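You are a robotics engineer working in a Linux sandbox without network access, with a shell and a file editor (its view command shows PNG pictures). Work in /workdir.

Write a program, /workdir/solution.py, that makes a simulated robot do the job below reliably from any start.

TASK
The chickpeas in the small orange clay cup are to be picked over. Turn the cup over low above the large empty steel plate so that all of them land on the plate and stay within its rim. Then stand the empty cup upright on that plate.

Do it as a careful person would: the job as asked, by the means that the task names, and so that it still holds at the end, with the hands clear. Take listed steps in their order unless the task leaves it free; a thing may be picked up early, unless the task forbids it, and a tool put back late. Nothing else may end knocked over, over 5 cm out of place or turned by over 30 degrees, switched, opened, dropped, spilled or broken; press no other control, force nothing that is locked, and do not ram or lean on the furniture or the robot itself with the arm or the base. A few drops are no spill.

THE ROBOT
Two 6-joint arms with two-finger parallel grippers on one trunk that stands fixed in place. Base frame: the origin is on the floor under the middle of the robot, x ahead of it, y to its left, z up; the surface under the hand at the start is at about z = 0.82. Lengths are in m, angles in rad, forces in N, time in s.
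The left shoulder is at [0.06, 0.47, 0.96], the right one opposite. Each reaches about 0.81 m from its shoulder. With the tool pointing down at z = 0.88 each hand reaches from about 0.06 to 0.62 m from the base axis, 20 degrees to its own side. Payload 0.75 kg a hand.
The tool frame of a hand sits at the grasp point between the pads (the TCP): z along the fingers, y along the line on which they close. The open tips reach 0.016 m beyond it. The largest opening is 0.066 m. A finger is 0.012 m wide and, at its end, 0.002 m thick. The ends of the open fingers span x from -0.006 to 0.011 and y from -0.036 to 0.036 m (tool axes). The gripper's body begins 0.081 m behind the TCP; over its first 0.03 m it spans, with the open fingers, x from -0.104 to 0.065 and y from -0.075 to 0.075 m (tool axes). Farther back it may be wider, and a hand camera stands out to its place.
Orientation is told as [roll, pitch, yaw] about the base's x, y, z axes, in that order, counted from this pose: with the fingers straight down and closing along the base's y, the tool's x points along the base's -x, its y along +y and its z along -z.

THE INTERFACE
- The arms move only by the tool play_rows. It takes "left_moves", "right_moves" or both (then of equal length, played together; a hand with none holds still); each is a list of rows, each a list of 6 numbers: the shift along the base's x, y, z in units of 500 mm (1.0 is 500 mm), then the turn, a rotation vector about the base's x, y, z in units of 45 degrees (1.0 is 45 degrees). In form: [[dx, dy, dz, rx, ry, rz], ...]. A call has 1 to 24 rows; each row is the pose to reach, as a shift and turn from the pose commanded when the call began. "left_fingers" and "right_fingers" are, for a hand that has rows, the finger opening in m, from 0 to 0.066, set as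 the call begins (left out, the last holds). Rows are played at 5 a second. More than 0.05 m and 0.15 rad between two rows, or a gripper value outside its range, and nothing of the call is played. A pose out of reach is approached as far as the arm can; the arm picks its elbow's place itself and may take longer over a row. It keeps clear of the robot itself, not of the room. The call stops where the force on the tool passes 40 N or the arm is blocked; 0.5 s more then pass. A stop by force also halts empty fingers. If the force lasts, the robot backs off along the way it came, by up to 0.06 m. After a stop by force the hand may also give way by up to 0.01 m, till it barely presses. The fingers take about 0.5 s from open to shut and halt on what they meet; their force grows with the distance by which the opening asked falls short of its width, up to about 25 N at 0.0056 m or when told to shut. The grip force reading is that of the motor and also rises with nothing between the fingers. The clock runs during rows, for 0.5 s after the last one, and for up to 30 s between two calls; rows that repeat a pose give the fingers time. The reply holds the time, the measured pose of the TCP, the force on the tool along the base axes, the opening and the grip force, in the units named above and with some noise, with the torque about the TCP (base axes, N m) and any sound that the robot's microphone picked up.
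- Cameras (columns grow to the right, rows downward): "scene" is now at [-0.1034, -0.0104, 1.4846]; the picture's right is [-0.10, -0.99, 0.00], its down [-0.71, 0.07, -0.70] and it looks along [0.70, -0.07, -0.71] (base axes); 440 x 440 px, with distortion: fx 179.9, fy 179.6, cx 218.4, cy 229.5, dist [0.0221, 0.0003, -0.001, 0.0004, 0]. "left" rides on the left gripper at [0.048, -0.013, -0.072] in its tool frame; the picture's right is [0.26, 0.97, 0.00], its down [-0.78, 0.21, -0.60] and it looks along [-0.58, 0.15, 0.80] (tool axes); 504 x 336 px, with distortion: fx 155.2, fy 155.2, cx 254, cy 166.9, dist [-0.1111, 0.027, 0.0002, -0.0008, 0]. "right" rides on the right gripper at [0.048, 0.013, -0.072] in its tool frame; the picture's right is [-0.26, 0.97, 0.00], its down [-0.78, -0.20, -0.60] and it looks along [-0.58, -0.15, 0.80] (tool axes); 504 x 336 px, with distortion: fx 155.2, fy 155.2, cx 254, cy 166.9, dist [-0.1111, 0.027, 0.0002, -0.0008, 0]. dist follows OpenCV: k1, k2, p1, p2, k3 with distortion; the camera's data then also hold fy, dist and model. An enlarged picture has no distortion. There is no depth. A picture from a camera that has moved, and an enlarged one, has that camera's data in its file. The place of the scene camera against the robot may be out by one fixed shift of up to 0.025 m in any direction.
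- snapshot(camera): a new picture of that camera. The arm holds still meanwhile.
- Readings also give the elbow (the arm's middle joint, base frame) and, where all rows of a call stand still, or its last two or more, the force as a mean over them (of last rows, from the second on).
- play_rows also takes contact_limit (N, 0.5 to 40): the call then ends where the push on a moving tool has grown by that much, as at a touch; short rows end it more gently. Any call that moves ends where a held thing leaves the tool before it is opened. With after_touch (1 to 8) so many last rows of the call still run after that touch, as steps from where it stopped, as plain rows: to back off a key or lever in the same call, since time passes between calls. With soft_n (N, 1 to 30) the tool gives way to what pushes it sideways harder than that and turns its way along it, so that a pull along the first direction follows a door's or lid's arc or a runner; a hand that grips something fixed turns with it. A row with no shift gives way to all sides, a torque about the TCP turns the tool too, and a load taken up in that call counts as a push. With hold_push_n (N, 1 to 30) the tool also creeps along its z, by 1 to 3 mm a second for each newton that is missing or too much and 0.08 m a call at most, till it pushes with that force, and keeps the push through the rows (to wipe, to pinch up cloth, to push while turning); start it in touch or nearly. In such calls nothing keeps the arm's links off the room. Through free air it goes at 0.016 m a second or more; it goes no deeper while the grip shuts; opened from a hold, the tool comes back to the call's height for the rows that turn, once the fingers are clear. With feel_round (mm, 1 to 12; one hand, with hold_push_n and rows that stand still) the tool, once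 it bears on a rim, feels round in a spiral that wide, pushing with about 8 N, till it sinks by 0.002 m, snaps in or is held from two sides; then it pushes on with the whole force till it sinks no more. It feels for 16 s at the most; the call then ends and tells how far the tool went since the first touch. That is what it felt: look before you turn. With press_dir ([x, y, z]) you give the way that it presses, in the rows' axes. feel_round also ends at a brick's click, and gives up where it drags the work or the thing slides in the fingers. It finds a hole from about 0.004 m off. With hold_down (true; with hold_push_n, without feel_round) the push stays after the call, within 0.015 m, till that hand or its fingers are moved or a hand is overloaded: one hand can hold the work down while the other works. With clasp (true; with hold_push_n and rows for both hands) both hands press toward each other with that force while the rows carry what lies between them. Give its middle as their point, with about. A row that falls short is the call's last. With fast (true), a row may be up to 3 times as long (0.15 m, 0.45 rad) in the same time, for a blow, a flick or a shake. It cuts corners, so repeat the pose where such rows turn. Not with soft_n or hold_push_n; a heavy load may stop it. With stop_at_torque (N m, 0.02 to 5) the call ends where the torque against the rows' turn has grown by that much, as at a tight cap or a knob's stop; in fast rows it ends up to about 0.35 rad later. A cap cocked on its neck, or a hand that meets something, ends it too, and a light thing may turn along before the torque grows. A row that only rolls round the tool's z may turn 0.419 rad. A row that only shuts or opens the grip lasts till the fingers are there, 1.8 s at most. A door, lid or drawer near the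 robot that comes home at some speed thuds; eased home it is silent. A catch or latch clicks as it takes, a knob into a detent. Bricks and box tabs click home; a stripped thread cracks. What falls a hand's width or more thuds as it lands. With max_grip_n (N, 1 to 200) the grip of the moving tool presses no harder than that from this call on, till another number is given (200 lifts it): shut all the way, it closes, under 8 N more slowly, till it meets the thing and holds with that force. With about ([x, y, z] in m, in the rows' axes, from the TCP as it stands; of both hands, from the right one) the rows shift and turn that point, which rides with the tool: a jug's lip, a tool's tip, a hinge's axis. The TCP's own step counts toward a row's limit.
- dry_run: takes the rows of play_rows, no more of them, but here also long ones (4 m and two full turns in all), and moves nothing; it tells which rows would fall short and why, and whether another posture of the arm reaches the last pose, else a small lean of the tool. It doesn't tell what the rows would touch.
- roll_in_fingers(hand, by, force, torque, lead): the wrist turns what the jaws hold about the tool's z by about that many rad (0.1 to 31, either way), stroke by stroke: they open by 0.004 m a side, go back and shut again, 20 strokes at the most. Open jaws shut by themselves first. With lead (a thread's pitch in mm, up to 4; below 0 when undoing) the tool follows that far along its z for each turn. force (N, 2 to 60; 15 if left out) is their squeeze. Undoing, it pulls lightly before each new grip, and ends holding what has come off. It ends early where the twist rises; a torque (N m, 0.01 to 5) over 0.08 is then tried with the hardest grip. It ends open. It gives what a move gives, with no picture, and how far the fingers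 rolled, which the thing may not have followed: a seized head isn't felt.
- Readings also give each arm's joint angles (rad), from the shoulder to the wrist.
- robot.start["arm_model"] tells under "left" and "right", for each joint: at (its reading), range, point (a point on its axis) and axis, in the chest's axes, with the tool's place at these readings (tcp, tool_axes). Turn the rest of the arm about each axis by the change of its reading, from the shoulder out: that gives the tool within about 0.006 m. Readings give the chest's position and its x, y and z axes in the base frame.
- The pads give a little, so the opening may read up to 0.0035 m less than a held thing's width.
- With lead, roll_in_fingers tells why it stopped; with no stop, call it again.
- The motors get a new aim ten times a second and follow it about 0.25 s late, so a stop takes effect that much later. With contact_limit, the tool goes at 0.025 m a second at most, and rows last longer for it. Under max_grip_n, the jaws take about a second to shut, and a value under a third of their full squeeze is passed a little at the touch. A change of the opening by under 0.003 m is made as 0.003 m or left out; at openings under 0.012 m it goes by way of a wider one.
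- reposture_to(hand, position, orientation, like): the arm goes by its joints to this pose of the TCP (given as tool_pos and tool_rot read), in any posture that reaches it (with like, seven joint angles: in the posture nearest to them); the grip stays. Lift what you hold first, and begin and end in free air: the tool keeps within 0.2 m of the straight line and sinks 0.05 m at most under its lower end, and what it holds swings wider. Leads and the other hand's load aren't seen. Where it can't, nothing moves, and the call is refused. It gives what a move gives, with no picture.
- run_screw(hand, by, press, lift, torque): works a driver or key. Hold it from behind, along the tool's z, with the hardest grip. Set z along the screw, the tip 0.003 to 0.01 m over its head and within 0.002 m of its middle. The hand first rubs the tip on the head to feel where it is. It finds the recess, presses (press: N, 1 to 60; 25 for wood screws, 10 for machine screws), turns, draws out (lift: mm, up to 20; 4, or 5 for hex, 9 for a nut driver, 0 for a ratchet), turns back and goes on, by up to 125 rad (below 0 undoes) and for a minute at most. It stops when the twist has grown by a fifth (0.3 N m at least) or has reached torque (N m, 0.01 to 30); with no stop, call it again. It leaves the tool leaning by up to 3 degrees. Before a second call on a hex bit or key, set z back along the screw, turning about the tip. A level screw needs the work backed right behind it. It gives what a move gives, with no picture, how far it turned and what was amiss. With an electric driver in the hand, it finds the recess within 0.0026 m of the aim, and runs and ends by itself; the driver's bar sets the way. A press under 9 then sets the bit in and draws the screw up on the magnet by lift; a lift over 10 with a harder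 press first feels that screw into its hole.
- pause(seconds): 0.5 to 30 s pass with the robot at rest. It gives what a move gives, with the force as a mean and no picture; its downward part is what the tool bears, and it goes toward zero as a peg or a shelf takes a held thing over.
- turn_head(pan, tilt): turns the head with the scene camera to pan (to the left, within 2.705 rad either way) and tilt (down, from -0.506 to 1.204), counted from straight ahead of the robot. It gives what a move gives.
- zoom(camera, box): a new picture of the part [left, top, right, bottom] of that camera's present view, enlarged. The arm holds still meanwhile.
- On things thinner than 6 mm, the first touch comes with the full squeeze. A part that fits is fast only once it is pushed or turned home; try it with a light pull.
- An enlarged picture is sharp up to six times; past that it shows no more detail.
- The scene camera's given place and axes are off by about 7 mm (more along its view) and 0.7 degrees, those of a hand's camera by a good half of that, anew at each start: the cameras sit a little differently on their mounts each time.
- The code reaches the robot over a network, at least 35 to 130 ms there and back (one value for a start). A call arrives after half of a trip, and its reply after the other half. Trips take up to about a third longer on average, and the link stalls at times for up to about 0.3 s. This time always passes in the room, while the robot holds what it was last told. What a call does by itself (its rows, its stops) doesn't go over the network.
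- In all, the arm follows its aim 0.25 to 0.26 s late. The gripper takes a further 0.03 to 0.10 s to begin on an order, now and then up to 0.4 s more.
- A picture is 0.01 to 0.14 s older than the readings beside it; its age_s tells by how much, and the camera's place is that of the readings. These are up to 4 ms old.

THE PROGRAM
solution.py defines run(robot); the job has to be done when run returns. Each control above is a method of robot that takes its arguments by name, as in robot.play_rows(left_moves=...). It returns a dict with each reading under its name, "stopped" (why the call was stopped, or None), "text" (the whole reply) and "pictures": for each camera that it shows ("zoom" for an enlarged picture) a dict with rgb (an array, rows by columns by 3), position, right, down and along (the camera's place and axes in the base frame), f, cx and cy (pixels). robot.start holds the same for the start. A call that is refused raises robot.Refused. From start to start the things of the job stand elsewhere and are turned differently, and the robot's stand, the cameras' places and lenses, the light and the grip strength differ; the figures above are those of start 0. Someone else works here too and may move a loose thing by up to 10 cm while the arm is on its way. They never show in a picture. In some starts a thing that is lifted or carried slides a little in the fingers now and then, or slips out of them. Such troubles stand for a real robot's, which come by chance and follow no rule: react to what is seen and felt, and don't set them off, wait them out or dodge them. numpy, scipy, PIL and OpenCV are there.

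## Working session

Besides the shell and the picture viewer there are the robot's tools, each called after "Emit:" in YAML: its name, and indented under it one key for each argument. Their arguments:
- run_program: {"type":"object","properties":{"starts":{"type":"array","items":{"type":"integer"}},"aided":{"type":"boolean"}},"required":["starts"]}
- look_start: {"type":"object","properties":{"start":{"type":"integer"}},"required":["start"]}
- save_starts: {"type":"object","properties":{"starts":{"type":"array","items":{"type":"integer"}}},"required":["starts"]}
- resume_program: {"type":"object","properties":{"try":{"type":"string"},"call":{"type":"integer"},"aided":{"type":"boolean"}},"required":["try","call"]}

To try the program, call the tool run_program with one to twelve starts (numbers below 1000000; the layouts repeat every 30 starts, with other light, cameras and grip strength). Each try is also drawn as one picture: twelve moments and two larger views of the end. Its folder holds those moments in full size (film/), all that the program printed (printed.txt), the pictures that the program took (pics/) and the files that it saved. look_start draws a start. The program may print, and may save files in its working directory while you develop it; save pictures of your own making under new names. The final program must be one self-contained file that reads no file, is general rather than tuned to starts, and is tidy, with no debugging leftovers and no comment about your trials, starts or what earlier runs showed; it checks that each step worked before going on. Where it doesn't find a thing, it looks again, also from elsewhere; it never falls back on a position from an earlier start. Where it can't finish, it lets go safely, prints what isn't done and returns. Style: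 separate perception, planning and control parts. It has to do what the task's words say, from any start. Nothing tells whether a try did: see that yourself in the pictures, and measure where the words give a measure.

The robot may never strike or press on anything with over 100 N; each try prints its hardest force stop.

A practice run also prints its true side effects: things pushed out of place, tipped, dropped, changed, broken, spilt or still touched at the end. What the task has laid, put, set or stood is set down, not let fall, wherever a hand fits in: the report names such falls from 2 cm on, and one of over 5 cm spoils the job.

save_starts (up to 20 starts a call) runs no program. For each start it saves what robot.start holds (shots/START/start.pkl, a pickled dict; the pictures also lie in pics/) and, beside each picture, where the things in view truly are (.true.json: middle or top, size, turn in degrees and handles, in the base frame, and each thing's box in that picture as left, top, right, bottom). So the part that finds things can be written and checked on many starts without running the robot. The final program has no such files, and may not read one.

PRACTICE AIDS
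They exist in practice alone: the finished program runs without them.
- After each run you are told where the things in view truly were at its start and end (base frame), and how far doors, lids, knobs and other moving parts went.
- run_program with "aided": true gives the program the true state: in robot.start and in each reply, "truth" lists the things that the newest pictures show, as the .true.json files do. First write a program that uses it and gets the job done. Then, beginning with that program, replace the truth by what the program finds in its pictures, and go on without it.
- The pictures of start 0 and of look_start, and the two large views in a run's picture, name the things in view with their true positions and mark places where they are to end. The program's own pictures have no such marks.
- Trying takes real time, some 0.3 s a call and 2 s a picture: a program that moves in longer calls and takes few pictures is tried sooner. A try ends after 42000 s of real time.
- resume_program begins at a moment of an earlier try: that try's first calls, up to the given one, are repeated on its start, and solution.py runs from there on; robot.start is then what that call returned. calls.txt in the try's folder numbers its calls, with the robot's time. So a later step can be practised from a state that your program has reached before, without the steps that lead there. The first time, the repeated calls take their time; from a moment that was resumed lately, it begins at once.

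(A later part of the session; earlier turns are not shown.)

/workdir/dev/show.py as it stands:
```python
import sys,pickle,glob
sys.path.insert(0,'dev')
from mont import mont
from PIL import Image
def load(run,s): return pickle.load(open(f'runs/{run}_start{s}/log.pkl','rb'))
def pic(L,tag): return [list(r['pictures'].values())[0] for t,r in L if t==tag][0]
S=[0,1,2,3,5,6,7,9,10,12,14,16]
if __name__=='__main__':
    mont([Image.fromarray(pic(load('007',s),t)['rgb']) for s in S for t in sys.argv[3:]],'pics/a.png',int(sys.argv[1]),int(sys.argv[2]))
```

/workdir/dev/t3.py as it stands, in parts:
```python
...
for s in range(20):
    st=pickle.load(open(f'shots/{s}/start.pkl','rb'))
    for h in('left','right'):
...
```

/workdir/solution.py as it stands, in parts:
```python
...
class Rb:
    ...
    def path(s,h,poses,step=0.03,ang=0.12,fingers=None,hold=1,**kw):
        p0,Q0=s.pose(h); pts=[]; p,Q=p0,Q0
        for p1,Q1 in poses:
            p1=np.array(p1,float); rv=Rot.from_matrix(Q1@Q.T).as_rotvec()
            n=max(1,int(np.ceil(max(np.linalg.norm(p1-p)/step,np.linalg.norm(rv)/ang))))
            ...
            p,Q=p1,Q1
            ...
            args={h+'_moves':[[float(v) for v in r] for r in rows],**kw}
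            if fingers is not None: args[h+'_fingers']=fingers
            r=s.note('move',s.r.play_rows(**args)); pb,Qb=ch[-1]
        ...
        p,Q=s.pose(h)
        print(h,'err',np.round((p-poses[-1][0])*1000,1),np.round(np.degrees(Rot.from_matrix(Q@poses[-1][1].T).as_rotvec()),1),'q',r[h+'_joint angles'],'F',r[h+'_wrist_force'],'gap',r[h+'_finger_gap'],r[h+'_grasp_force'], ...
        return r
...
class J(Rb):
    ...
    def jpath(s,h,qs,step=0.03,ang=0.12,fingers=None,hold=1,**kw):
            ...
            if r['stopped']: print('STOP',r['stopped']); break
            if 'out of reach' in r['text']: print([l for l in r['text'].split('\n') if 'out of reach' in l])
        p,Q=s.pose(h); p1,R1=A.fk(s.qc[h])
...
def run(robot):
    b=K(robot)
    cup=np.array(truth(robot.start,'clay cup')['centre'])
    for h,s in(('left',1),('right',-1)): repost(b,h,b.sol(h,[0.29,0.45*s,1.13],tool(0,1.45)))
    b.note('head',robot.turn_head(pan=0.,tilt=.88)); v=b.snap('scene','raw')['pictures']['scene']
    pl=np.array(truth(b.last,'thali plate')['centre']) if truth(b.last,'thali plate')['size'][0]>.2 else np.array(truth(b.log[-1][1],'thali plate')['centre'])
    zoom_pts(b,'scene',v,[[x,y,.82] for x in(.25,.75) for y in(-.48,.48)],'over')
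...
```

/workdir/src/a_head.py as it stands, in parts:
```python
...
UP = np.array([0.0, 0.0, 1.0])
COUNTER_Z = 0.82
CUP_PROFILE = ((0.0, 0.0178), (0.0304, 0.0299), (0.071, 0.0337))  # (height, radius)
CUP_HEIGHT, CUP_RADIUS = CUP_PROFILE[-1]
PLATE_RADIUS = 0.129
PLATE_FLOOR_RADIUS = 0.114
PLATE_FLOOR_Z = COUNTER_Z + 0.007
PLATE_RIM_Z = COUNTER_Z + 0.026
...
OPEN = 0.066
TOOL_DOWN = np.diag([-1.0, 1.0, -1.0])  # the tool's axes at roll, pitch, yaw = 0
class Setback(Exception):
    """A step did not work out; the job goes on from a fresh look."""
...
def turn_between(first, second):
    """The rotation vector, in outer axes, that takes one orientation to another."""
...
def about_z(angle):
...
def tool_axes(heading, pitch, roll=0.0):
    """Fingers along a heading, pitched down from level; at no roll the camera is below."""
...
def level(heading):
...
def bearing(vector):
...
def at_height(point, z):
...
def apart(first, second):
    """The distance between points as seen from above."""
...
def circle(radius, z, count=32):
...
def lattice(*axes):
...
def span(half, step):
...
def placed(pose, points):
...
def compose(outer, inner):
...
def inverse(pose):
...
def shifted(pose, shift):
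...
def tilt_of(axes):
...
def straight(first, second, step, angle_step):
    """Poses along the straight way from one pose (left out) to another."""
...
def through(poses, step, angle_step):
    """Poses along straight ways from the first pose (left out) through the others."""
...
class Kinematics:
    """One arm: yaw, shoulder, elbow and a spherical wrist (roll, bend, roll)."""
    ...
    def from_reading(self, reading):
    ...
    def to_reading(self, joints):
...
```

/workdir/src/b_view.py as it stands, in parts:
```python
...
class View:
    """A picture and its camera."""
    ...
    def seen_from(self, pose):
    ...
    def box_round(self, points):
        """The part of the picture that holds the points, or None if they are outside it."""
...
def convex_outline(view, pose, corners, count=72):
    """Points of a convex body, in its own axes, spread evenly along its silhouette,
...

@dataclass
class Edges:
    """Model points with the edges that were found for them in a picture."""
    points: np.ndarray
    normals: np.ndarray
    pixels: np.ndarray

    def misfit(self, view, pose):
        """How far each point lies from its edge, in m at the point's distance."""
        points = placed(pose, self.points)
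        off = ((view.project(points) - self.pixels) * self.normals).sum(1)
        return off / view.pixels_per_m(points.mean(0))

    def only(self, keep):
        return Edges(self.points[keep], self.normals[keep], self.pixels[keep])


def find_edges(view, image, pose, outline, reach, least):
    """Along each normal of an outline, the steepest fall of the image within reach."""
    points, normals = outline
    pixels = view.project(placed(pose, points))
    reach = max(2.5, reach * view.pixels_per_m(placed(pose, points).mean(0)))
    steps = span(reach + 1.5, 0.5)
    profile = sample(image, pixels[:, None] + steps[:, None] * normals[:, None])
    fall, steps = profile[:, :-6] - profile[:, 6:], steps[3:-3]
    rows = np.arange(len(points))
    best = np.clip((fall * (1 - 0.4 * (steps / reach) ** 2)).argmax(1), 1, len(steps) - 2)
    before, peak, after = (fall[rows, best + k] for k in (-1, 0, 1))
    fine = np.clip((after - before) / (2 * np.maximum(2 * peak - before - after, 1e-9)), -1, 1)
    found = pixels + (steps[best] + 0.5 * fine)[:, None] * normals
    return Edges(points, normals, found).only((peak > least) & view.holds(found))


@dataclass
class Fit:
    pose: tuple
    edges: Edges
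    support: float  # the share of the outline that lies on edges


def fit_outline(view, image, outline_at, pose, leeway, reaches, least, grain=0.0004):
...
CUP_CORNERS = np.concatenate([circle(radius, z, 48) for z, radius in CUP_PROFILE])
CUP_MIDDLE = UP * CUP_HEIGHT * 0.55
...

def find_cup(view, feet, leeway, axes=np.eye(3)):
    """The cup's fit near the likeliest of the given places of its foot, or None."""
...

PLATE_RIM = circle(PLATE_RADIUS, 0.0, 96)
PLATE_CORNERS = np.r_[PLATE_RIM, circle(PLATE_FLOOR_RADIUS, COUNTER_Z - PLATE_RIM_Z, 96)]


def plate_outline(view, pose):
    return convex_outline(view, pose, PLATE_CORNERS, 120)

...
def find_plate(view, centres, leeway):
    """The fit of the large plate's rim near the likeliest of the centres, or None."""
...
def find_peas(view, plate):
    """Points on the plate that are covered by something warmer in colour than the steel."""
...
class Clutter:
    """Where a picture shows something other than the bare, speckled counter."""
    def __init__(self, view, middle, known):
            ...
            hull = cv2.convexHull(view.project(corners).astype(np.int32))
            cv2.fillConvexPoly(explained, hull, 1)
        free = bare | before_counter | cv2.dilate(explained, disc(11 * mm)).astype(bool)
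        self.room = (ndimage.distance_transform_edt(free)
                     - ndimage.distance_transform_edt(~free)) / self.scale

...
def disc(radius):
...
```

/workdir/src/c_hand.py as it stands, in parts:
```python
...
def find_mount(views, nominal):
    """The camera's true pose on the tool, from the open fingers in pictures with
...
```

View /workdir/pics/a.png

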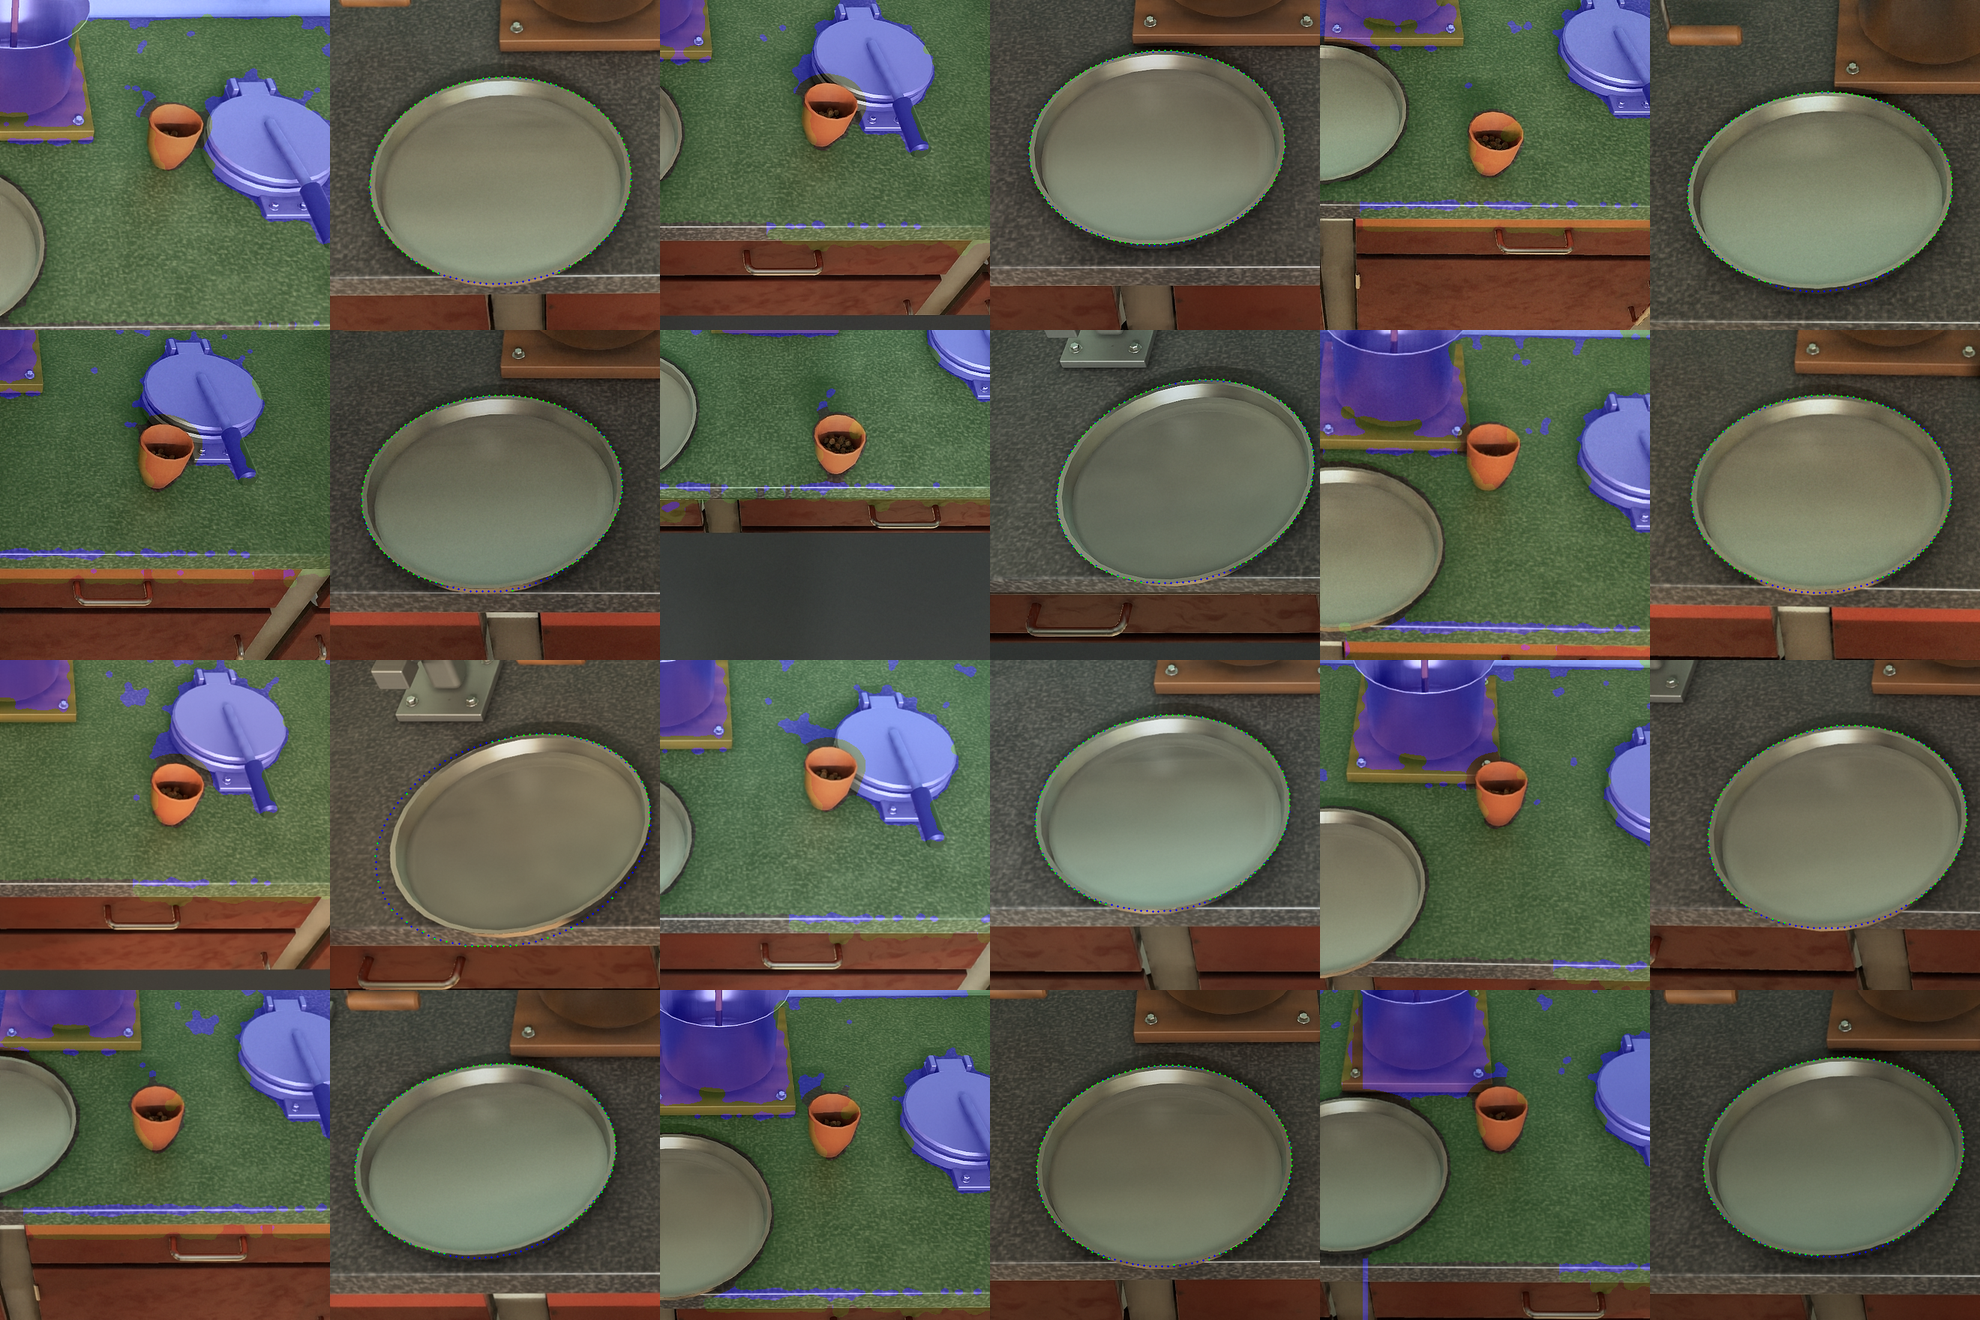

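```bash
cd /workdir && python - <<'E'
s=open('/workdir/src/b_view.py').read()
s=s.replace('''PLATE_RIM = circle(PLATE_RADIUS, 0.0, 96)
PLATE_CORNERS = np.r_[PLATE_RIM, circle(PLATE_FLOOR_RADIUS, COUNTER_Z - PLATE_RIM_Z, 96)]
''','''PLATE_RIM = circle(PLATE_RADIUS, 0.0, 96)
''').replace("convex_outline(view, pose, PLATE_CORNERS, 120)","convex_outline(view, pose, PLATE_RIM, 120)")
s=s.replace('''        free = bare | before_counter | cv2.dilate(explained, disc(11 * mm)).astype(bool)
''','''        free = bare | before_counter | cv2.dilate(explained, disc(11 * mm))
        free = cv2.morphologyEx(free, cv2.MORPH_CLOSE, disc(8 * mm)).astype(bool)
''').replace("cv2.fillConvexPoly(explained, hull, 1)","cv2.fillConvexPoly(explained, hull, 1)")
s=s.replace("def find_cup(view, feet, leeway, axes=np.eye(3)):","def find_cup(view, feet, leeway, axes):")
open('/workdir/src/b_view.py','w').write(s)
s=open('/workdir/src/c_hand.py').read()
s=s[:s.index('@dataclass\nclass Sighting')]+'''@dataclass
class Sighting:
    """An upright thing of known height as a hand camera saw it."""
    view: View
    joints: np.ndarray
    edges: Edges
    place: tuple  # roughly where it stands; the same for all sightings until it is moved


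def fit_joint_offsets(kinematics, mount, sightings):
    """The offsets of the joint readings that make the sightings agree, and the worst
    misfit that is left."""
    doubt = np.radians([0.3, 1.0, 1.0, 2.0, 2.0, 1.5])
    places = sorted({each.place for each in sightings})

    def misfits(trial):
        for each in sightings:
            camera = compose(kinematics.pose(each.joints + trial[:6] * doubt), mount)
            shift = trial[6:].reshape(-1, 2)[places.index(each.place)] * 0.01
            yield each.edges.misfit(each.view.seen_from(camera),
                                    (each.place + at_height(shift, 0.0), np.eye(3)))

    best = least_squares(lambda trial: np.r_[np.concatenate([*misfits(trial)]) / 0.003, trial[:6]],
                         np.zeros(6 + 2 * len(places))).x
    return best[:6] * doubt, max(np.sqrt(np.mean(each ** 2)) for each in misfits(best))


class SceneCamera:
    """The head's camera.  Its shift brings what it sees into the frame of a hand."""

    GAZES = ((0.0, 0.88), (0.0, 1.05), (0.45, 0.8), (-0.45, 0.8))  # (pan, tilt)

    def __init__(self, robot):
        self.robot = robot
        self.whole = None
        self.shift = np.zeros(3)

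    def aim(self, pan, tilt):
        self.robot.turn_head(pan=pan, tilt=tilt)
        self.whole = View(self.robot.snapshot(camera="scene")["pictures"]["scene"])

    def close_up(self, middle, radius, height):
        points = middle + np.r_[circle(radius, 0.0), circle(radius, height)]
        box = self.whole.box_round(points - self.shift)
        if box is None:
            raise Setback("the place to look at is outside the head's view")
        view = View(self.robot.zoom(camera="scene", box=box)["pictures"]["zoom"])
        return view.seen_from(shifted(view.pose, self.shift))

    def survey(self):
        """The middle of the plate's rim and the cup's foot, wherever they are."""
        for gaze in self.GAZES:
            self.aim(*gaze)
            view = self.close_up(np.array([0.48, 0.48 * np.sin(gaze[0]), COUNTER_Z]), 0.46, 0.0)
            places = lattice(np.arange(0.2, 0.76, 0.007), span(0.62, 0.007), [0.0])
            plate = find_plate(view, places + UP * PLATE_RIM_Z, (0.02, 0.02, 0.02, 0, 0, 0))
            plate = plate and self.plate_near(plate.pose[0], 0.02, height_doubt=0.03)
            if plate is None:
                continue
            rise = UP * (PLATE_RIM_Z - plate[2])
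            self.shift += rise
            cup = find_cup(view.seen_from(shifted(view.pose, rise)), places + UP * COUNTER_Z,
                           (0.02, 0.02, 0.003, 0.02, 0.02, 0), np.eye(3))
            cup = cup and self.cup_near(cup.pose[0])
            if cup is not None:
                return plate + rise, cup
        raise Setback("the large plate and an upright cup are not both to be seen")

    def plate_near(self, guess, doubt, height_doubt=0.0):
        view = self.close_up(guess, PLATE_RADIUS + doubt + 0.01, 0.0)
        centres = guess + lattice(span(doubt, 0.005), span(doubt, 0.005), span(height_doubt, 0.015))
        fit = find_plate(view, centres, (0.02, 0.02, height_doubt, 0, 0, 0))
        return fit and fit.pose[0]

    def cup_near(self, guess):
        view = self.close_up(guess, 0.11, CUP_HEIGHT)
        fit = find_cup(view, guess + lattice(span(0.03, 0.005), span(0.03, 0.005), [0.0]),
                       (0.02, 0.02, 0.003, 0.02, 0.02, 0), np.eye(3))
        return fit and fit.pose[0]

    def plate_now(self, last):
        """The plate where it was last seen or, if it has been moved, round about."""
        rough = self.plate_near(last, 0.13)
        plate = None if rough is None else self.plate_near(rough, 0.02)
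        if plate is None:
            raise Setback("the plate is not to be seen")
        return plate

    def peas_on(self, plate):
        return find_peas(self.close_up(plate, PLATE_RADIUS + 0.01, 0.0), plate)

    def clutter_round(self, middle, cup, plate):
        return Clutter(self.close_up(at_height(middle, COUNTER_Z), 0.22, 0.0), middle,
                       [cup + CUP_CORNERS, plate + PLATE_RIM, plate + PLATE_RIM - UP * 0.015])


class HandCamera:
    """An arm's camera.  It finds its own mount, and the arm's offsets from what it sees."""

    def __init__(self, robot, arm):
        self.robot, self.arm = robot, arm
        self.whole = View(robot.start["pictures"][arm.side])
        self.nominal = self.mount = compose(inverse(arm.pose), self.whole.pose)
        self.finger_views = [self.whole]
        self.sightings = []

    @property
    def pose(self):
        return compose(self.arm.pose, self.mount)

    def picture(self):
        view = View(self.robot.snapshot(camera=self.arm.side)["pictures"][self.arm.side])
        return view.seen_from(self.pose)

    def close_up(self, points):
        box = self.whole.seen_from(self.pose).box_round(points)
        if box is None:
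            return self.picture()
        view = View(self.robot.zoom(camera=self.arm.side, box=box)["pictures"]["zoom"])
        return view.seen_from(self.pose)

    def check_mount(self):
        """Look at the open fingers once more; tells whether they are found."""
        self.finger_views.append(self.picture())
        mount = find_mount(self.finger_views, self.nominal)
        self.mount = mount or self.mount
        return mount is not None

    def calibrate(self, view, fit, height):
        """Learn from a sighting; gives the thing's pose as it is seen after that."""
        own = tuple(at_height(fit.pose[0], height))
        earlier = [each.place for each in self.sightings[-1:] if apart(each.place, own) < 0.04]
        for place in earlier + [own]:
            sightings = self.sightings + [Sighting(view, self.arm.joints, fit.edges, place)]
            offsets, misfit = fit_joint_offsets(self.arm.kinematics, self.mount, sightings)
            if misfit < (0.003 if place is own else 0.0015):
                self.sightings, self.arm.offsets = sightings, offsets
                break
        return compose(self.pose, compose(inverse(view.pose), fit.pose))

    def plate(self, guess):
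        view = self.close_up(guess + circle(PLATE_RADIUS + 0.06, 0.0))
        centres = guess + lattice(span(0.06, 0.005), span(0.06, 0.005), span(0.02, 0.01))
        fit = find_plate(view, centres, (0.02, 0.02, 0.02, 0.04, 0.04, 0))
        return fit and self.calibrate(view, fit, PLATE_RIM_Z)[0]

    def cup(self, guess, doubt, axes=np.eye(3), tilt_doubt=0.05):
        """A close-up and the cup's fit in it, or None for the fit."""
        radius = CUP_RADIUS + doubt + 0.006
        view = self.close_up(placed((guess, axes), np.r_[circle(radius, -0.015),
                                                         circle(radius, CUP_HEIGHT + 0.015)]))
        step = min(doubt / 4, 0.007)
        feet = guess + lattice(span(doubt, step), span(doubt, step), span(0.016, 0.008))
        return view, find_cup(view, feet, (0.02, 0.02, 0.02, tilt_doubt, tilt_doubt, 0), axes)

    def standing_cup(self, guess, doubt, ground=None):
        """The foot of the cup near the guess or, if it has been moved, round about.
        With the height of its ground given, the sighting also serves to calibrate."""
        view, fit = self.cup(guess, doubt)
        if fit is None:
            view, fit = self.cup(guess, 0.13)
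            if fit is not None:
                view, fit = self.cup(fit.pose[0], 0.02)
        if fit is None:
            raise Setback("the hand camera does not see the cup")
        pose = fit.pose if ground is None else self.calibrate(view, fit, ground)
        return placed(pose, CUP_MIDDLE) - CUP_MIDDLE

    def held_cup(self, grip):
        """The cup's pose in the tool's axes, given what it was last."""
        foot, axes = compose(self.arm.pose, grip)
        fit = self.cup(foot, 0.012, axes, tilt_doubt=0.2)[1]
        if fit is None:
            raise Setback("the cup is not to be seen between the fingers")
        return compose(inverse(self.arm.pose), fit.pose)


'''
open('/workdir/src/c_hand.py','w').write(s)
E
cat > src/d_plan.py <<'E'
# ---------------------------------------------------------------------- planning

GRASP_PITCH = np.radians(36)
GRASP_HEIGHT = 0.036  # of the TCP over the cup's foot
GRASP_DEPTH = 0.003  # of the TCP beyond the cup's axis
STAND_OFFS = (0.06, 0.035, 0.018)
CARRY_Z = PLATE_RIM_Z + 0.018  # of the cup's foot
POUR_GAP = 0.02  # between the cup and the plate's floor
HEADINGS = np.arange(-1.9, 1.91, 0.1)

HAND = np.array([(x, side * y, z) for side in (1, -1) for x, y, z in (
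    (0.010, 0.036, 0.016),  # fingertips
    (0.018, 0.053, -0.030), (0.020, 0.075, -0.055),  # backs of the fingers
    (0.056, 0.025, -0.068), (0.065, 0.025, -0.085),  # camera
    (0.030, 0.075, -0.081), (0.030, 0.075, -0.111), (-0.030, 0.075, -0.081),  # rail
    (-0.102, 0.021, -0.096), (-0.111, 0.021, -0.117))])  # bracket on the back
LOWER_HAND = HAND[HAND[:, 0] > 0]


def grasp_pose(foot, heading, stand_off=0.0, rise=0.0):
    return (foot + level(heading) * (GRASP_DEPTH - stand_off) + UP * (GRASP_HEIGHT + rise),
            tool_axes(heading, GRASP_PITCH))


USUAL_GRIP = inverse(grasp_pose(np.zeros(3), 0.0))  # the cup's pose in the tool's axes


def holding_pose(grip, foot, heading):
    """The tool's pose with which the held cup is upright with its foot at a place."""
    axis = grip[1][:, 2]
    axes = tool_axes(heading, np.arctan2(-axis[2], -axis[0]))
    return foot - axes @ grip[0], axes


def viewing_pose(kinematics, thing, back, rise, pitch):
    heading = bearing(thing - kinematics.shoulder)
    return thing - level(heading) * back + UP * rise, tool_axes(heading, pitch)


def approach_poses(foot, heading):
    """Down to the first stand-off, by way of a place that gives a good view of the cup."""
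    return [(foot - level(heading) * 0.09 + UP * 0.18, tool_axes(heading, 1.0)),
            grasp_pose(foot, heading, 0.08, 0.085), grasp_pose(foot, heading, STAND_OFFS[0])]


def turning_poses(grip, spot, heading, sense):
    """Roll the cup over, then level the hand to turn it further; all as low as is safe."""
    upright = np.arcsin(-holding_pose(grip, spot, heading)[1][2, 2])
    steps = [(roll, upright + (GRASP_PITCH - upright) * roll / np.pi)
             for roll in np.linspace(0, np.pi, 13)]
    steps += [(np.pi, pitch) for pitch in np.linspace(GRASP_PITCH, 0.1, 6)[1:]]
    poses = []
    for roll, pitch in steps:
        axes = tool_axes(heading, pitch, sense * roll)
        cup_below = -(placed(grip, CUP_CORNERS) @ axes[2]).min()
        hand_below = -(HAND @ axes[2]).min()
        cup_clears = np.interp(roll, [0, np.pi / 2], [CARRY_Z, PLATE_FLOOR_Z + POUR_GAP])
        height = max(cup_clears + cup_below, PLATE_RIM_Z + 0.016 + hand_below)
        poses.append((at_height(spot, height), axes))
    return poses


def strain(kinematics, poses):
    """How near a path comes to the arm's limits: 0 well inside, infinite beyond."""
    path = []
    for pose in poses:
        joints = kinematics.joints(pose)
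        if joints is None or joints[4] < 0.3 or (path and np.abs(joints - path[-1]).max() > 1.6):
            return np.inf
        path.append(joints)
    bend = min(joints[4] for joints in path)
    stretch = max(kinematics.stretch(pose) for pose in poses)
    if stretch > 0.99:
        return np.inf
    return max(0.0, 0.55 - bend) / 0.25 + max(0.0, stretch - 0.95) / 0.04


def rim_crowding(poses, plate):
    """How near the hand comes to the plate's rim: 0 well clear, over 3 touching."""
    points = np.concatenate([placed(pose, LOWER_HAND) for pose in poses])
    beside = np.maximum(np.abs(apart(points, plate) - (PLATE_RADIUS - 0.004)) - 0.012, 0.0)
    above = points[:, 2] - PLATE_RIM_Z
    gap = np.where(beside > 0, np.hypot(beside, np.maximum(above, 0.0)), above)
    return 3 * max(0.0, 1 - gap.min() / 0.015) ** 2


def reaching_cost(kinematics, foot, heading, plate, clutter):
    """The cost of having the hand at a cup on the counter, and of the way there."""
    low = [grasp_pose(foot, heading, back) for back in (*STAND_OFFS, 0.0)]
    cost = strain(kinematics, approach_poses(foot, heading) + low)
    if np.isinf(cost):
        return cost
    clearance = clutter.clearance(np.concatenate([placed(pose, LOWER_HAND) for pose in low]))
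    crowding = (np.maximum(0.0, 1 - clearance / 0.03) ** 2).sum() / len(low)
    return cost + crowding + rim_crowding(low, plate)


def cheapest(options):
    """Of (cost, ...) tuples the cheapest with a finite cost, or None."""
    return min((each for each in options if np.isfinite(each[0])), key=lambda each: each[0],
               default=None)


def plan_grasp(kinematics, foot, plate, clutter, onward):
    """(cost, heading) of the best grasp from which the arm can go on to a pose, or None."""
    def cost(heading):
        reaching = reaching_cost(kinematics, foot, heading, plate, clutter)
        if np.isinf(reaching):
            return reaching
        lifted = grasp_pose(at_height(foot, CARRY_Z), heading)
        return (reaching + 0.5 * strain(kinematics, straight(lifted, onward, 0.04, 0.2))
                + 0.2 * abs(heading - bearing(onward[1][:, 2])))

    return cheapest((cost(heading), heading) for heading in HEADINGS)


def plan_pour(kinematics, plate, grip, coming_from=None):
    """(cost, poses) of the best way to turn the cup over above the plate, or None.
    The peas land in a patch behind the TCP, which should be near the plate's middle."""
    best = None
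    sense = np.sign(kinematics.shoulder[1])
    for beyond, aside in sorted(lattice(np.arange(-0.005, 0.036, 0.01), span(0.03, 0.015)),
                                key=lambda offset: np.hypot(offset[0] - 0.035, offset[1])):
        off_middle = (np.hypot(beyond - 0.035, aside) / 0.025) ** 2
        if best and best[0] <= off_middle:
            break
        shape = turning_poses(grip, np.array([beyond, aside, 0.0]), 0.0, sense)
        for heading in HEADINGS[np.abs(HEADINGS) < 1.0]:
            poses = [compose((at_height(plate, 0.0), about_z(heading)), pose) for pose in shape]
            way = straight(coming_from, poses[0], 0.04, 0.2) if coming_from else []
            cost = off_middle + 0.3 * abs(heading) + strain(kinematics, way + poses)
            best = cheapest([(cost, poses)] + ([best] if best else []))
    return best


def aside_pose(kinematics, grip, plate, heading):
    """Hold the cup beside the plate, where the head sees all of the plate."""
    side = np.sign(kinematics.shoulder[1])
    foot = at_height(plate, CARRY_Z) + [0.0, side * (PLATE_RADIUS + 0.07), 0.0]
    here = holding_pose(grip, at_height(plate, CARRY_Z), heading)
    poses = [holding_pose(grip, foot, each) for each in HEADINGS if -0.15 < side * each < 0.65
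             or abs(each - heading) < 0.3]
    best = cheapest((strain(kinematics, straight(here, pose, 0.04, 0.2))
                     + abs(bearing(pose[1][:, 2])), pose) for pose in poses)
    return best and best[1]


def plan_stand(kinematics, plate, peas, grip, coming_from):
    """(cost, foot, heading) for standing the cup on a free part of the plate, or None."""
    feet = at_height(plate, PLATE_FLOOR_Z) + lattice(span(0.08, 0.01), span(0.08, 0.01), [0.0])
    feet = feet[apart(feet, plate) < 0.081]
    room = apart(feet[:, None], peas).min(1, initial=1.0) - CUP_PROFILE[0][1]
    costs = 4 * np.maximum(0.0, 1 - room / 0.03) ** 2 + (apart(feet, plate) / 0.07) ** 2
    best = None
    for index in np.argsort(costs):
        if best and best[0] <= costs[index] + 0.5:
            break
        for heading in HEADINGS[np.abs(HEADINGS) < 1.25][::2]:
            above = holding_pose(grip, at_height(feet[index], CARRY_Z), heading)
            down = holding_pose(grip, feet[index], heading)
            low = [shifted(down, -level(heading) * back) for back in (0.0, 0.015, 0.03)]
            cost = costs[index] + strain(kinematics, [above] + low)
            if np.isfinite(cost):
                cost += rim_crowding(low, plate)
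                cost += 0.5 * strain(kinematics, straight(coming_from, above, 0.05, 0.25))
            best = cheapest([(cost, feet[index], heading)] + ([best] if best else []))
    return best


E
cat > src/e_control.py <<'E'
# ----------------------------------------------------------------------- control

class Arm:
    """Moves one arm.  Its poses are true ones, as far as the offsets are known."""

    SAG = np.array([0.0, 0.022, 0.007, 0.0, 0.0, 0.0])
    FRICTION = np.array([0.004, 0.017, 0.007, 0.009, 0.005, 0.007])

    def __init__(self, robot, side):
        self.robot, self.side = robot, side
        self.kinematics = Kinematics(robot.start, side)
        self.offsets = np.zeros(6)  # true joint angles less their readings
        self.lag = np.array([self.SAG + self.FRICTION, self.SAG - self.FRICTION])
        self.way = np.zeros(6, int)  # each joint's last way: 0 backward, 1 forward
        self.read(robot.start)
        self.command = self.joints

    @property
    def pose(self):
        return self.kinematics.pose(self.joints + self.offsets)

    @property
    def heading(self):
        return bearing(self.pose[1][:, 2])

    def read(self, reply):
        self.joints = self.kinematics.from_reading(reply[self.side + "_joint angles"])
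        self.gap = reply[self.side + "_finger_gap"]

    def joints_for(self, pose):
        joints = self.kinematics.joints(pose)
        if joints is None:
            raise Setback(f"a pose is out of the {self.side} arm's reach")
        return joints - self.offsets

    def swing_to(self, pose):
        """Go by the joints, through free air, into the posture that all paths assume."""
        joints = self.joints_for(pose)
        position, axes = self.kinematics.pose(joints)
        reply = self.robot.reposture_to(
            hand=self.side, position=position.tolist(), like=self.kinematics.to_reading(joints),
            orientation=Rotation.from_matrix(axes @ TOOL_DOWN).as_euler("xyz").tolist())
        self.way, self.command = (joints > self.joints).astype(int), joints
        self.take(reply)

    def take(self, reply):
        self.read(reply)
        if reply["stopped"] or "out of reach" in reply["text"]:
            self.command = self.joints
            raise Setback(f"the {self.side} arm stopped: {reply['stopped'] or 'out of reach'}")

    def play(self, commands, **options):
        """Play joint commands as rows, in as few calls as may be."""
        poses = through([self.kinematics.pose(each) for each in (self.command, *commands)],
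                        0.045, 0.14)
        origin = self.kinematics.pose(self.command)
        for first in range(0, len(poses), 22):
            part = poses[first:first + 22]
            rows = [[*(position - origin[0]) / 0.5, *turn_between(origin[1], axes) / (np.pi / 4)]
                    for position, axes in part]
            self.take(self.robot.play_rows(**{self.side + "_moves": np.array(rows).tolist()},
                                           **options))
            origin = part[-1]
        self.command = commands[-1]

    def move(self, *poses, step=0.025, angle_step=0.1, in_touch=False):
        """Follow straight ways through the poses.  The commands lead each joint by what
        sag and friction hold it back, which is learnt anew from every free move."""
        path = through([self.pose, *poses], step, angle_step)
        for part in np.array_split(np.arange(len(path)), -(-len(path) // 16)):
            start, old_way, mark, commands = self.joints, self.way, self.joints, []
            for index in part:
                joints = self.joints_for(path[index])
                moves = np.abs(joints - mark) > 0.0015
                self.way = np.where(moves, joints > mark, self.way).astype(int)
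                mark = np.where(moves, joints, mark)
                commands.append(joints - np.choose(self.way, self.lag))
            self.play(commands + commands[-1:] * int(part[-1] == len(path) - 1))
            if not in_touch:
                surprise = self.joints - self.command - np.choose(self.way, self.lag)
                affected = (np.arange(2)[:, None] == self.way) | (self.way == old_way)
                self.lag += surprise * affected * (mark != start)

    def reach(self, *poses, within=0.004, **pace):
        """Move, then correct what is left over."""
        self.move(*poses, **pace)
        for _ in range(3):
            if np.linalg.norm(self.pose[0] - poses[-1][0]) < within:
                break
            self.move(poses[-1])

    def set_fingers(self, opening):
        self.play([self.command] * 4, **{self.side + "_fingers": opening})

    def lower_onto(self, pose):
        """Sink to about this pose until what the hand holds stands, then stop pressing."""
        for depth in (0.007, 0.013, 0.02):
            self.move(shifted(pose, -UP * depth), step=0.004, in_touch=True)
            if self.pose[0][2] > pose[0][2] - depth + 0.0045:
                self.play([self.joints - np.choose(self.way, self.lag)] * 2)
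                return
        raise Setback("the cup did not come to stand")

    def park(self):
        pose = (at_height([0.29, 0.45 * np.sign(self.kinematics.shoulder[1])], 1.13),
                tool_axes(0.0, 1.45))
        if np.linalg.norm(self.pose[0] - pose[0]) > 0.04:
            self.swing_to(pose)


E
cat > src/f_job.py <<'E'
# ----------------------------------------------------------------------- the job

class Job:
    def __init__(self, robot):
        self.scene = SceneCamera(robot)
        self.arms = [Arm(robot, side) for side in ("right", "left")]
        self.cameras = {arm: HandCamera(robot, arm) for arm in self.arms}
        self.arm = self.arms[0]
        self.plate = self.cup = self.clutter = None
        self.grip = None  # the cup's pose in the tool's axes while it is held

    @property
    def camera(self):
        return self.cameras[self.arm]

    def survey(self):
        for arm in self.arms:
            arm.park()
        self.plate, self.cup = self.scene.survey()
        self.clutter = self.scene.clutter_round(self.cup, self.cup, self.plate)

    def choose_arm(self):
        options = []
        for arm in self.arms:
            pour = plan_pour(arm.kinematics, self.plate, USUAL_GRIP)
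            grasp = pour and plan_grasp(arm.kinematics, self.cup, self.plate, self.clutter,
                                        pour[1][0])
            if grasp:
                options.append((pour[0] + grasp[0], arm, pour[1][0]))
        return cheapest(options)

    def tie_scene_to_hand(self):
        """Look at the plate with both cameras, so that the head's finds serve this hand."""
        self.arm.move(viewing_pose(self.arm.kinematics, self.plate, 0.10, 0.17, 1.45), step=0.04)
        self.camera.check_mount()
        by_head = self.scene.plate_now(self.plate)
        by_hand = self.camera.plate(by_head)
        if by_hand is None:
            raise Setback("the hand camera does not see the plate")
        shift = at_height(by_hand - by_head, 0.0)
        self.scene.shift += shift
        self.clutter.view.pose = shifted(self.clutter.view.pose, shift)
        self.plate, self.cup = by_head + shift, self.cup + shift

    def pick_up(self, onward):
        arm, camera = self.arm, self.camera
        arm.move(viewing_pose(arm.kinematics, self.cup, 0.13, 0.185, 1.2), step=0.04)
        camera.check_mount()
        self.cup = camera.standing_cup(self.cup, 0.03, COUNTER_Z)
        grasp = plan_grasp(arm.kinematics, self.cup, self.plate, self.clutter, onward)
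        if grasp is None:
            raise Setback("the cup is out of this arm's reach")
        heading = grasp[1]
        arm.move(*approach_poses(self.cup, heading)[:2])
        if not camera.check_mount():
            raise Setback("the hand camera does not see the fingers")
        self.cup = camera.standing_cup(self.cup, 0.02, COUNTER_Z)
        arm.move(approach_poses(self.cup, heading)[2], step=0.015)
        self.cup = camera.standing_cup(self.cup, 0.012, COUNTER_Z)
        for stand_off in (*STAND_OFFS[1:], 0.0):
            arm.move(grasp_pose(self.cup, heading, stand_off), step=0.007)
            self.cup = camera.standing_cup(self.cup, 0.012)
            for _ in range(2):
                off = arm.pose[0] - grasp_pose(self.cup, heading, stand_off)[0]
                if abs(off @ level(heading + np.pi / 2)) < 0.002 and abs(off[2]) < 0.004:
                    break
                arm.move(grasp_pose(self.cup, heading, stand_off), step=0.007)
                self.cup = camera.standing_cup(self.cup, 0.012)
        self.grip = compose(inverse(arm.pose), (self.cup, np.eye(3)))
        arm.set_fingers(0.0)
        self.check_grip()
        arm.reach(holding_pose(self.grip, at_height(self.cup, CARRY_Z), heading), step=0.012,
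                  within=0.006)
        self.check_grip()

    def check_grip(self):
        if not 0.035 < self.arm.gap < 0.064:
            raise Setback("the fingers do not hold the cup")
        self.grip = self.camera.held_cup(self.grip)

    def pour(self):
        arm = self.arm
        self.plate = self.scene.plate_now(self.plate)
        for _ in range(4):
            plan = plan_pour(arm.kinematics, self.plate, self.grip, arm.pose)
            if plan is None:
                raise Setback("the plate is out of this arm's reach")
            poses, aimed_at = plan[1], self.plate
            arm.reach(poses[0], step=0.018)
            self.check_grip()
            self.plate = self.scene.plate_now(self.plate)
            if apart(self.plate, aimed_at) < 0.01:
                break
        arm.reach(*poses[1:7])
        arm.move(*poses[7:13], angle_step=0.07)
        arm.move(*poses[13:], angle_step=0.07)
        arm.move(*poses[-2:11:-1], *[(at_height(p, max(p[2], poses[0][0][2])), axes)
                                      for p, axes in poses[11::-1]])
        self.check_grip()

    def stand_on_plate(self):
        arm = self.arm
        arm.move(aside_pose(arm.kinematics, self.grip, self.plate, arm.heading))
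        self.plate = self.scene.plate_now(self.plate)
        peas = self.scene.peas_on(self.plate)
        self.check_grip()
        plan = plan_stand(arm.kinematics, self.plate, peas, self.grip, arm.pose)
        if plan is None:
            raise Setback("no free part of the plate is in reach")
        self.set_down(*plan[1:])

    def set_down(self, foot, heading):
        arm = self.arm
        arm.move(holding_pose(self.grip, at_height(foot, CARRY_Z), heading))
        self.check_grip()
        arm.reach(holding_pose(self.grip, foot + UP * 0.012, heading), step=0.01)
        arm.lower_onto(holding_pose(self.grip, foot, heading))
        self.cup = compose(arm.pose, self.grip)[0]
        arm.set_fingers(OPEN)
        self.grip = None
        back = shifted(arm.pose, -level(heading) * 0.03 + UP * 0.006)
        arm.move(back, step=0.008)
        arm.move(shifted(back, -level(heading) * 0.03 + UP * 0.05),
                 approach_poses(self.cup, heading)[0])

    def do(self):
        self.survey()
        _, self.arm, onward = self.choose_arm()
        self.tie_scene_to_hand()
        self.pick_up(onward)
        self.pour()
        self.stand_on_plate()
        self.camera.cup(self.cup, 0.02)
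        self.arm.park()
        self.scene.peas_on(self.plate)


def run(robot):
    try:
        Job(robot).do()
    except Setback as setback:
        print("Not done:", setback)
E
cat > dev/tail.py <<'E'


# ---- development logging
import pickle, traceback, functools, time
LOG=[]; LINES=[]
np.set_printoptions(suppress=True,linewidth=220,precision=1)
def say(*a): LINES.append(f'[{len(LOG)-1}] '+' '.join(str(x) for x in a))
class Spy:
    def __init__(s,r): s._r=r; s.start=r.start; s.Refused=r.Refused; LOG.append(('start',{},r.start))
    def __getattr__(s,n):
        def f(**k):
            r=getattr(s._r,n)(**k); LOG.append((n,k,r))
            if r.get('stopped') or r.get('sound') or 'sound' in r['text'].lower() or 'heard' in r['text'].lower(): say('   !!',n,r.get('stopped'),[l for l in r['text'].split('\n') if 'sound' in l.lower() or 'heard' in l.lower()])
            return r
        return f
def wrap(owner,name,post):
    g=globals(); orig=g.get(name) if owner is None else getattr(owner,name,None)
    if orig is None: return
    @functools.wraps(orig)
    def f(*a,**k):
        t=time.process_time(); r=orig(*a,**k); post(r,time.process_time()-t,*a,**k); return r
    if owner is None: g[name]=f
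    else: setattr(owner,name,f)
def tnow(): return next((r['t'] for n,k,r in LOG[::-1] if 't' in r),0)
def _mv(r,t,s,*poses,**k):
    e=(s.pose[0]-poses[-1][0])*1000; h=s.heading
    F=next(r for n,k,r in LOG[::-1] if 'left_tool_pos' in r)
    say(f'  move t={tnow()}',s.side,np.round(s.pose[0]*1000),'err(f,l,z)',np.array([e@level(h),e@level(h+np.pi/2),e[2]]),'ang',np.degrees(turn_between(poses[-1][1],s.pose[1])),'bend %.2f str %.3f'%(s.joints[4],s.kinematics.stretch(s.pose)),'gap',s.gap,'F',F[s.side+'_wrist_force'],'lag2',s.lag[:,1]*1000)
wrap(Arm,'move',_mv)
def _fit(r,t,v,*a,**k): say('    fit',None if r is None else ('%.2f'%r.support,np.round(r.pose[0]*1000,1),'tilt %.1f'%np.degrees(tilt_of(r.pose[1]))),'%.1fs'%t); FITS.append((len(LOG)-1,v.pose,r))
FITS=[]
wrap(None,'find_cup',_fit); wrap(None,'find_plate',_fit)
wrap(None,'find_mount',lambda r,t,v,n: say('  mount',r and (r[0]-n[0])*1000))
wrap(None,'fit_joint_offsets',lambda r,t,*a: say('  offsets',np.degrees(r[0]),'misfit %.2f'%(r[1]*1000)))
def _held(r,t,s,g):
    ax=r[1][:,2]; mid=placed(r,UP*GRASP_HEIGHT); u=USUAL_GRIP[1]
    say('  HELD t=%s'%tnow(),'mid(f,l,up)',mid@u*1000,'pitch %.1f side %.1f'%(np.degrees(np.arctan2(-ax[2],-ax[0])),np.degrees(ax[1])),'gap',s.arm.gap)
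wrap(HandCamera,'held_cup',_held)
wrap(None,'plan_grasp',lambda r,t,k,*a,**kw: say(' plan_grasp',k.shoulder[1],r and np.round(r[:2],2).tolist(),'%.1fs'%t))
wrap(None,'plan_pour',lambda r,t,k,p,*a,**kw: say(' plan_pour',k.shoulder[1],r and ('%.2f'%r[0],(r[1][0][0]-p)*1000,'%.2f'%bearing(r[1][0][1][:,2])),'%.1fs'%t))
wrap(None,'plan_stand',lambda r,t,k,p,peas,*a,**kw: say(' plan_stand',len(peas),r and ('%.2f'%r[0],(r[1]-p)*1000,'%.2f'%r[2],'room %.0f'%(apart(peas,r[1]).min(initial=1)*1000-18)),'%.1fs'%t))
def _step(name):
    orig=getattr(Job,name)
    def f(s,*a,**k): say('==',name,'t=%s'%tnow()); return orig(s,*a,**k)
    setattr(Job,name,f)
for _n,_f in list(vars(Job).items()):
    if callable(_f) and not _n.startswith('_') and _n not in('check_grip',): _step(_n)
_init=Setback.__init__
def _sb(s,*a): say('SETBACK',*a); _init(s,*a)
Setback.__init__=_sb
_run=run
def run(robot):
    try: _run(Spy(robot))
    except Exception: say(traceback.format_exc()); print(traceback.format_exc()[-600:])
    finally:
        say('end t=%s'%tnow())
        open('trace.txt','w').write('\n'.join(LINES)+'\n')
        pickle.dump((LOG,[(i,p,f and (f.pose,f.edges.pixels,f.support)) for i,p,f in FITS]),open('log.pkl','wb'))
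E
cat > dev/build.sh <<'E'
#!/bin/sh
cd /workdir; cat src/[a-f]_*.py > solution.py
[ "$1" = dev ] && cat dev/tail.py >> solution.py
python -m py_compile solution.py
E
chmod +x dev/build.sh; sed -i 's/^PLATE_RADIUS = 0.129/PLATE_RADIUS = 0.1275/' src/a_head.py; dev/build.sh dev
cat > dev/t8.py <<'E'
import sys,time,pickle,json,glob; sys.path.insert(0,'dev')
exec(''.join(open(f).read() for f in sorted(glob.glob('src/[a-f]_*.py'))))
from show import *
np.set_printoptions(suppress=True,linewidth=200,precision=2)
class NoC:
    def clearance(s,p): return np.ones(len(p))
def things(s):
    T=[]
    for f in glob.glob(f'/workdir/shots/{s}/pics/*.true.json')+glob.glob(f'/workdir/shots/{s}/*.true.json'):
        t=json.load(open(f)); T+= t if isinstance(t,list) else t['things']
    g=lambda n:np.array(max([x for x in T if x['name']==n],key=lambda x:x['size'][0])['centre'])
    return at_height(g('clay cup'),COUNTER_Z),at_height(g('thali plate'),PLATE_RIM_Z)
if __name__=='__main__':
  for s in range(20):
    st=pickle.load(open(f'shots/{s}/start.pkl','rb')); cup,pl=things(s); cl=NoC()
    if s in S: L=load('007',s); cl=Clutter(View(pic(L,'cup')),cup,[]); f=find_cup(cl.view,cup+lattice(span(.05,.005),span(.05,.005),[0]),(.02,.02,.003,.05,.05,0),np.eye(3)); v=cl.view.seen_from(shifted(cl.view.pose,cup-f.pose[0])); cl=Clutter(v,cup,[cup+CUP_CORNERS,pl+PLATE_RIM,pl+PLATE_RIM-UP*.015])
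    out=[];t=time.time()
    for h in('right','left'):
        k=Kinematics(st,h); p=plan_pour(k,pl,USUAL_GRIP); g=p and plan_grasp(k,cup,pl,cl,p[1][0])
        out.append(f"{h[0]} pour {p and (round(float(p[0]),2),np.round((p[1][0][0]-pl)[:2]*1000),round(float(bearing(p[1][0][1][:,2])),1))} grasp {g and np.round(g,2)}")
    print(s,cup[:2],pl[:2],' | '.join(out),round(time.time()-t,1))
E
python dev/t8.py
```

```text
0 [ 0.56 -0.25] [0.41 0.05] r pour (0.0, array([35.,  0.]), 0.0) grasp [ 0.48 -0.7 ] | l pour (0.0, array([35.,  0.]), 0.0) grasp None 0.2
1 [ 0.45 -0.25] [0.44 0.07] r pour (0.09, array([33., 10.]), 0.3) grasp [ 0.23 -0.6 ] | l pour (0.0, array([35.,  0.]), 0.0) grasp None 0.2
2 [ 0.41 -0.17] [0.5  0.07] r pour (0.41, array([23., 10.]), 0.4) grasp [0.1 0.2] | l pour (0.0, array([35.,  0.]), 0.0) grasp [ 1.07 -0.7 ] 0.3
3 [ 0.48 -0.25] [0.47 0.1 ] r pour (0.75, array([22., 12.]), 0.5) grasp [ 0.4 -0.3] | l pour (0.0, array([35.,  0.]), 0.0) grasp None 0.3
4 [ 0.42 -0.17] [0.41 0.07] r pour (0.06, array([34.,  7.]), 0.2) grasp [0.  0.2] | l pour (0.0, array([35.,  0.]), 0.0) grasp [ 0.92 -0.6 ] 0.2
5 [ 0.29 -0.08] [0.36 0.25] r pour None grasp None | l pour (0.0, array([35.,  0.]), 0.0) grasp [ 0.02 -0.1 ] 0.4
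6 [ 0.59 -0.13] [0.46 0.07] r pour (0.09, array([33., 10.]), 0.3) grasp [0.06 0.  ] | l pour (0.0, array([35.,  0.]), 0.0) grasp None 0.1
7 [ 0.41 -0.18] [0.41 0.29] r pour None grasp None | l pour (0.02, array([35.,  0.]), 0.0) grasp [ 1.4 -0.7] 0.3
8 [ 0.35 -0.16] [0.43 0.12] r pour (0.66, array([21., 14.]), 0.6) grasp [0.14 0.2 ] | l pour (0.0, array([35.,  0.]), 0.0) grasp [ 0.12 -0.6 ] 0.3
9 [ 0.49 -0.18] [0.41 0.13] r pour (0.51, array([21., 14.]), 0.6) grasp [ 0.38 -0.8 ] | l pour (0.0, array([35.,  0.]), 0.0) grasp None 0.3
10 [ 0.54 -0.05] [0.4  0.17] r pour (1.84, array([11., 10.]), 0.7) grasp [0.45 0.2 ] | l pour (0.0, array([35.,  0.]), 0.0) grasp [ 0.47 -0.3 ] 0.5
11 [ 0.38 -0.24] [0.35 0.13] r pour (0.15, array([31., 17.]), 0.5) grasp [0.06 0.2 ] | l pour (0.0, array([35.,  0.]), 0.0) grasp None 0.3
12 [ 0.47 -0.07] [0.48 0.16] r pour (6.07, array([ 16., -26.]), 0.7) grasp [0.81 0.  ] | l pour (0.0, array([35.,  0.]), 0.0) grasp [ 0.29 -0.4 ] 0.5
13 [ 0.47 -0.22] [0.41 0.02] r pour (0.0, array([35.,  0.]), 0.0) grasp [0. 0.] | l pour (0.0, array([35.,  0.]), 0.0) grasp None 0.2
14 [ 0.53 -0.15] [0.41 0.07] r pour (0.03, array([35.,  3.]), 0.1) grasp [ 0.05 -0.1 ] | l pour (0.0, array([35.,  0.]), 0.0) grasp None 0.2
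15 [ 0.29 -0.09] [0.41 0.18] r pour (2.55, array([21., -2.]), 0.7) grasp [0.55 0.3 ] | l pour (0.0, array([35.,  0.]), 0.0) grasp [ 0.04 -0.2 ] 0.4
16 [ 0.5  -0.06] [0.44 0.13] r pour (1.2, array([21., 14.]), 0.6) grasp [0.42 0.2 ] | l pour (0.0, array([35.,  0.]), 0.0) grasp [ 0.48 -0.3 ] 0.5
17 [ 0.49 -0.23] [0.41 0.14] r pour (0.88, array([21., 14.]), 0.6) grasp [0.37 0.  ] | l pour (0.0, array([35.,  0.]), 0.0) grasp None 0.3
18 [ 0.49 -0.16] [0.49 0.12] r pour (2.21, array([20., -6.]), 0.5) grasp [0.56 0.1 ] | l pour (0.0, array([35.,  0.]), 0.0) grasp None 0.4
19 [ 0.43 -0.13] [0.43 0.16] r pour (2.09, array([21., -4.]), 0.6) grasp [0.48 0.2 ] | l pour (0.0, array([35.,  0.]), 0.0) grasp [ 0.28 -0.5 ] 0.5
```

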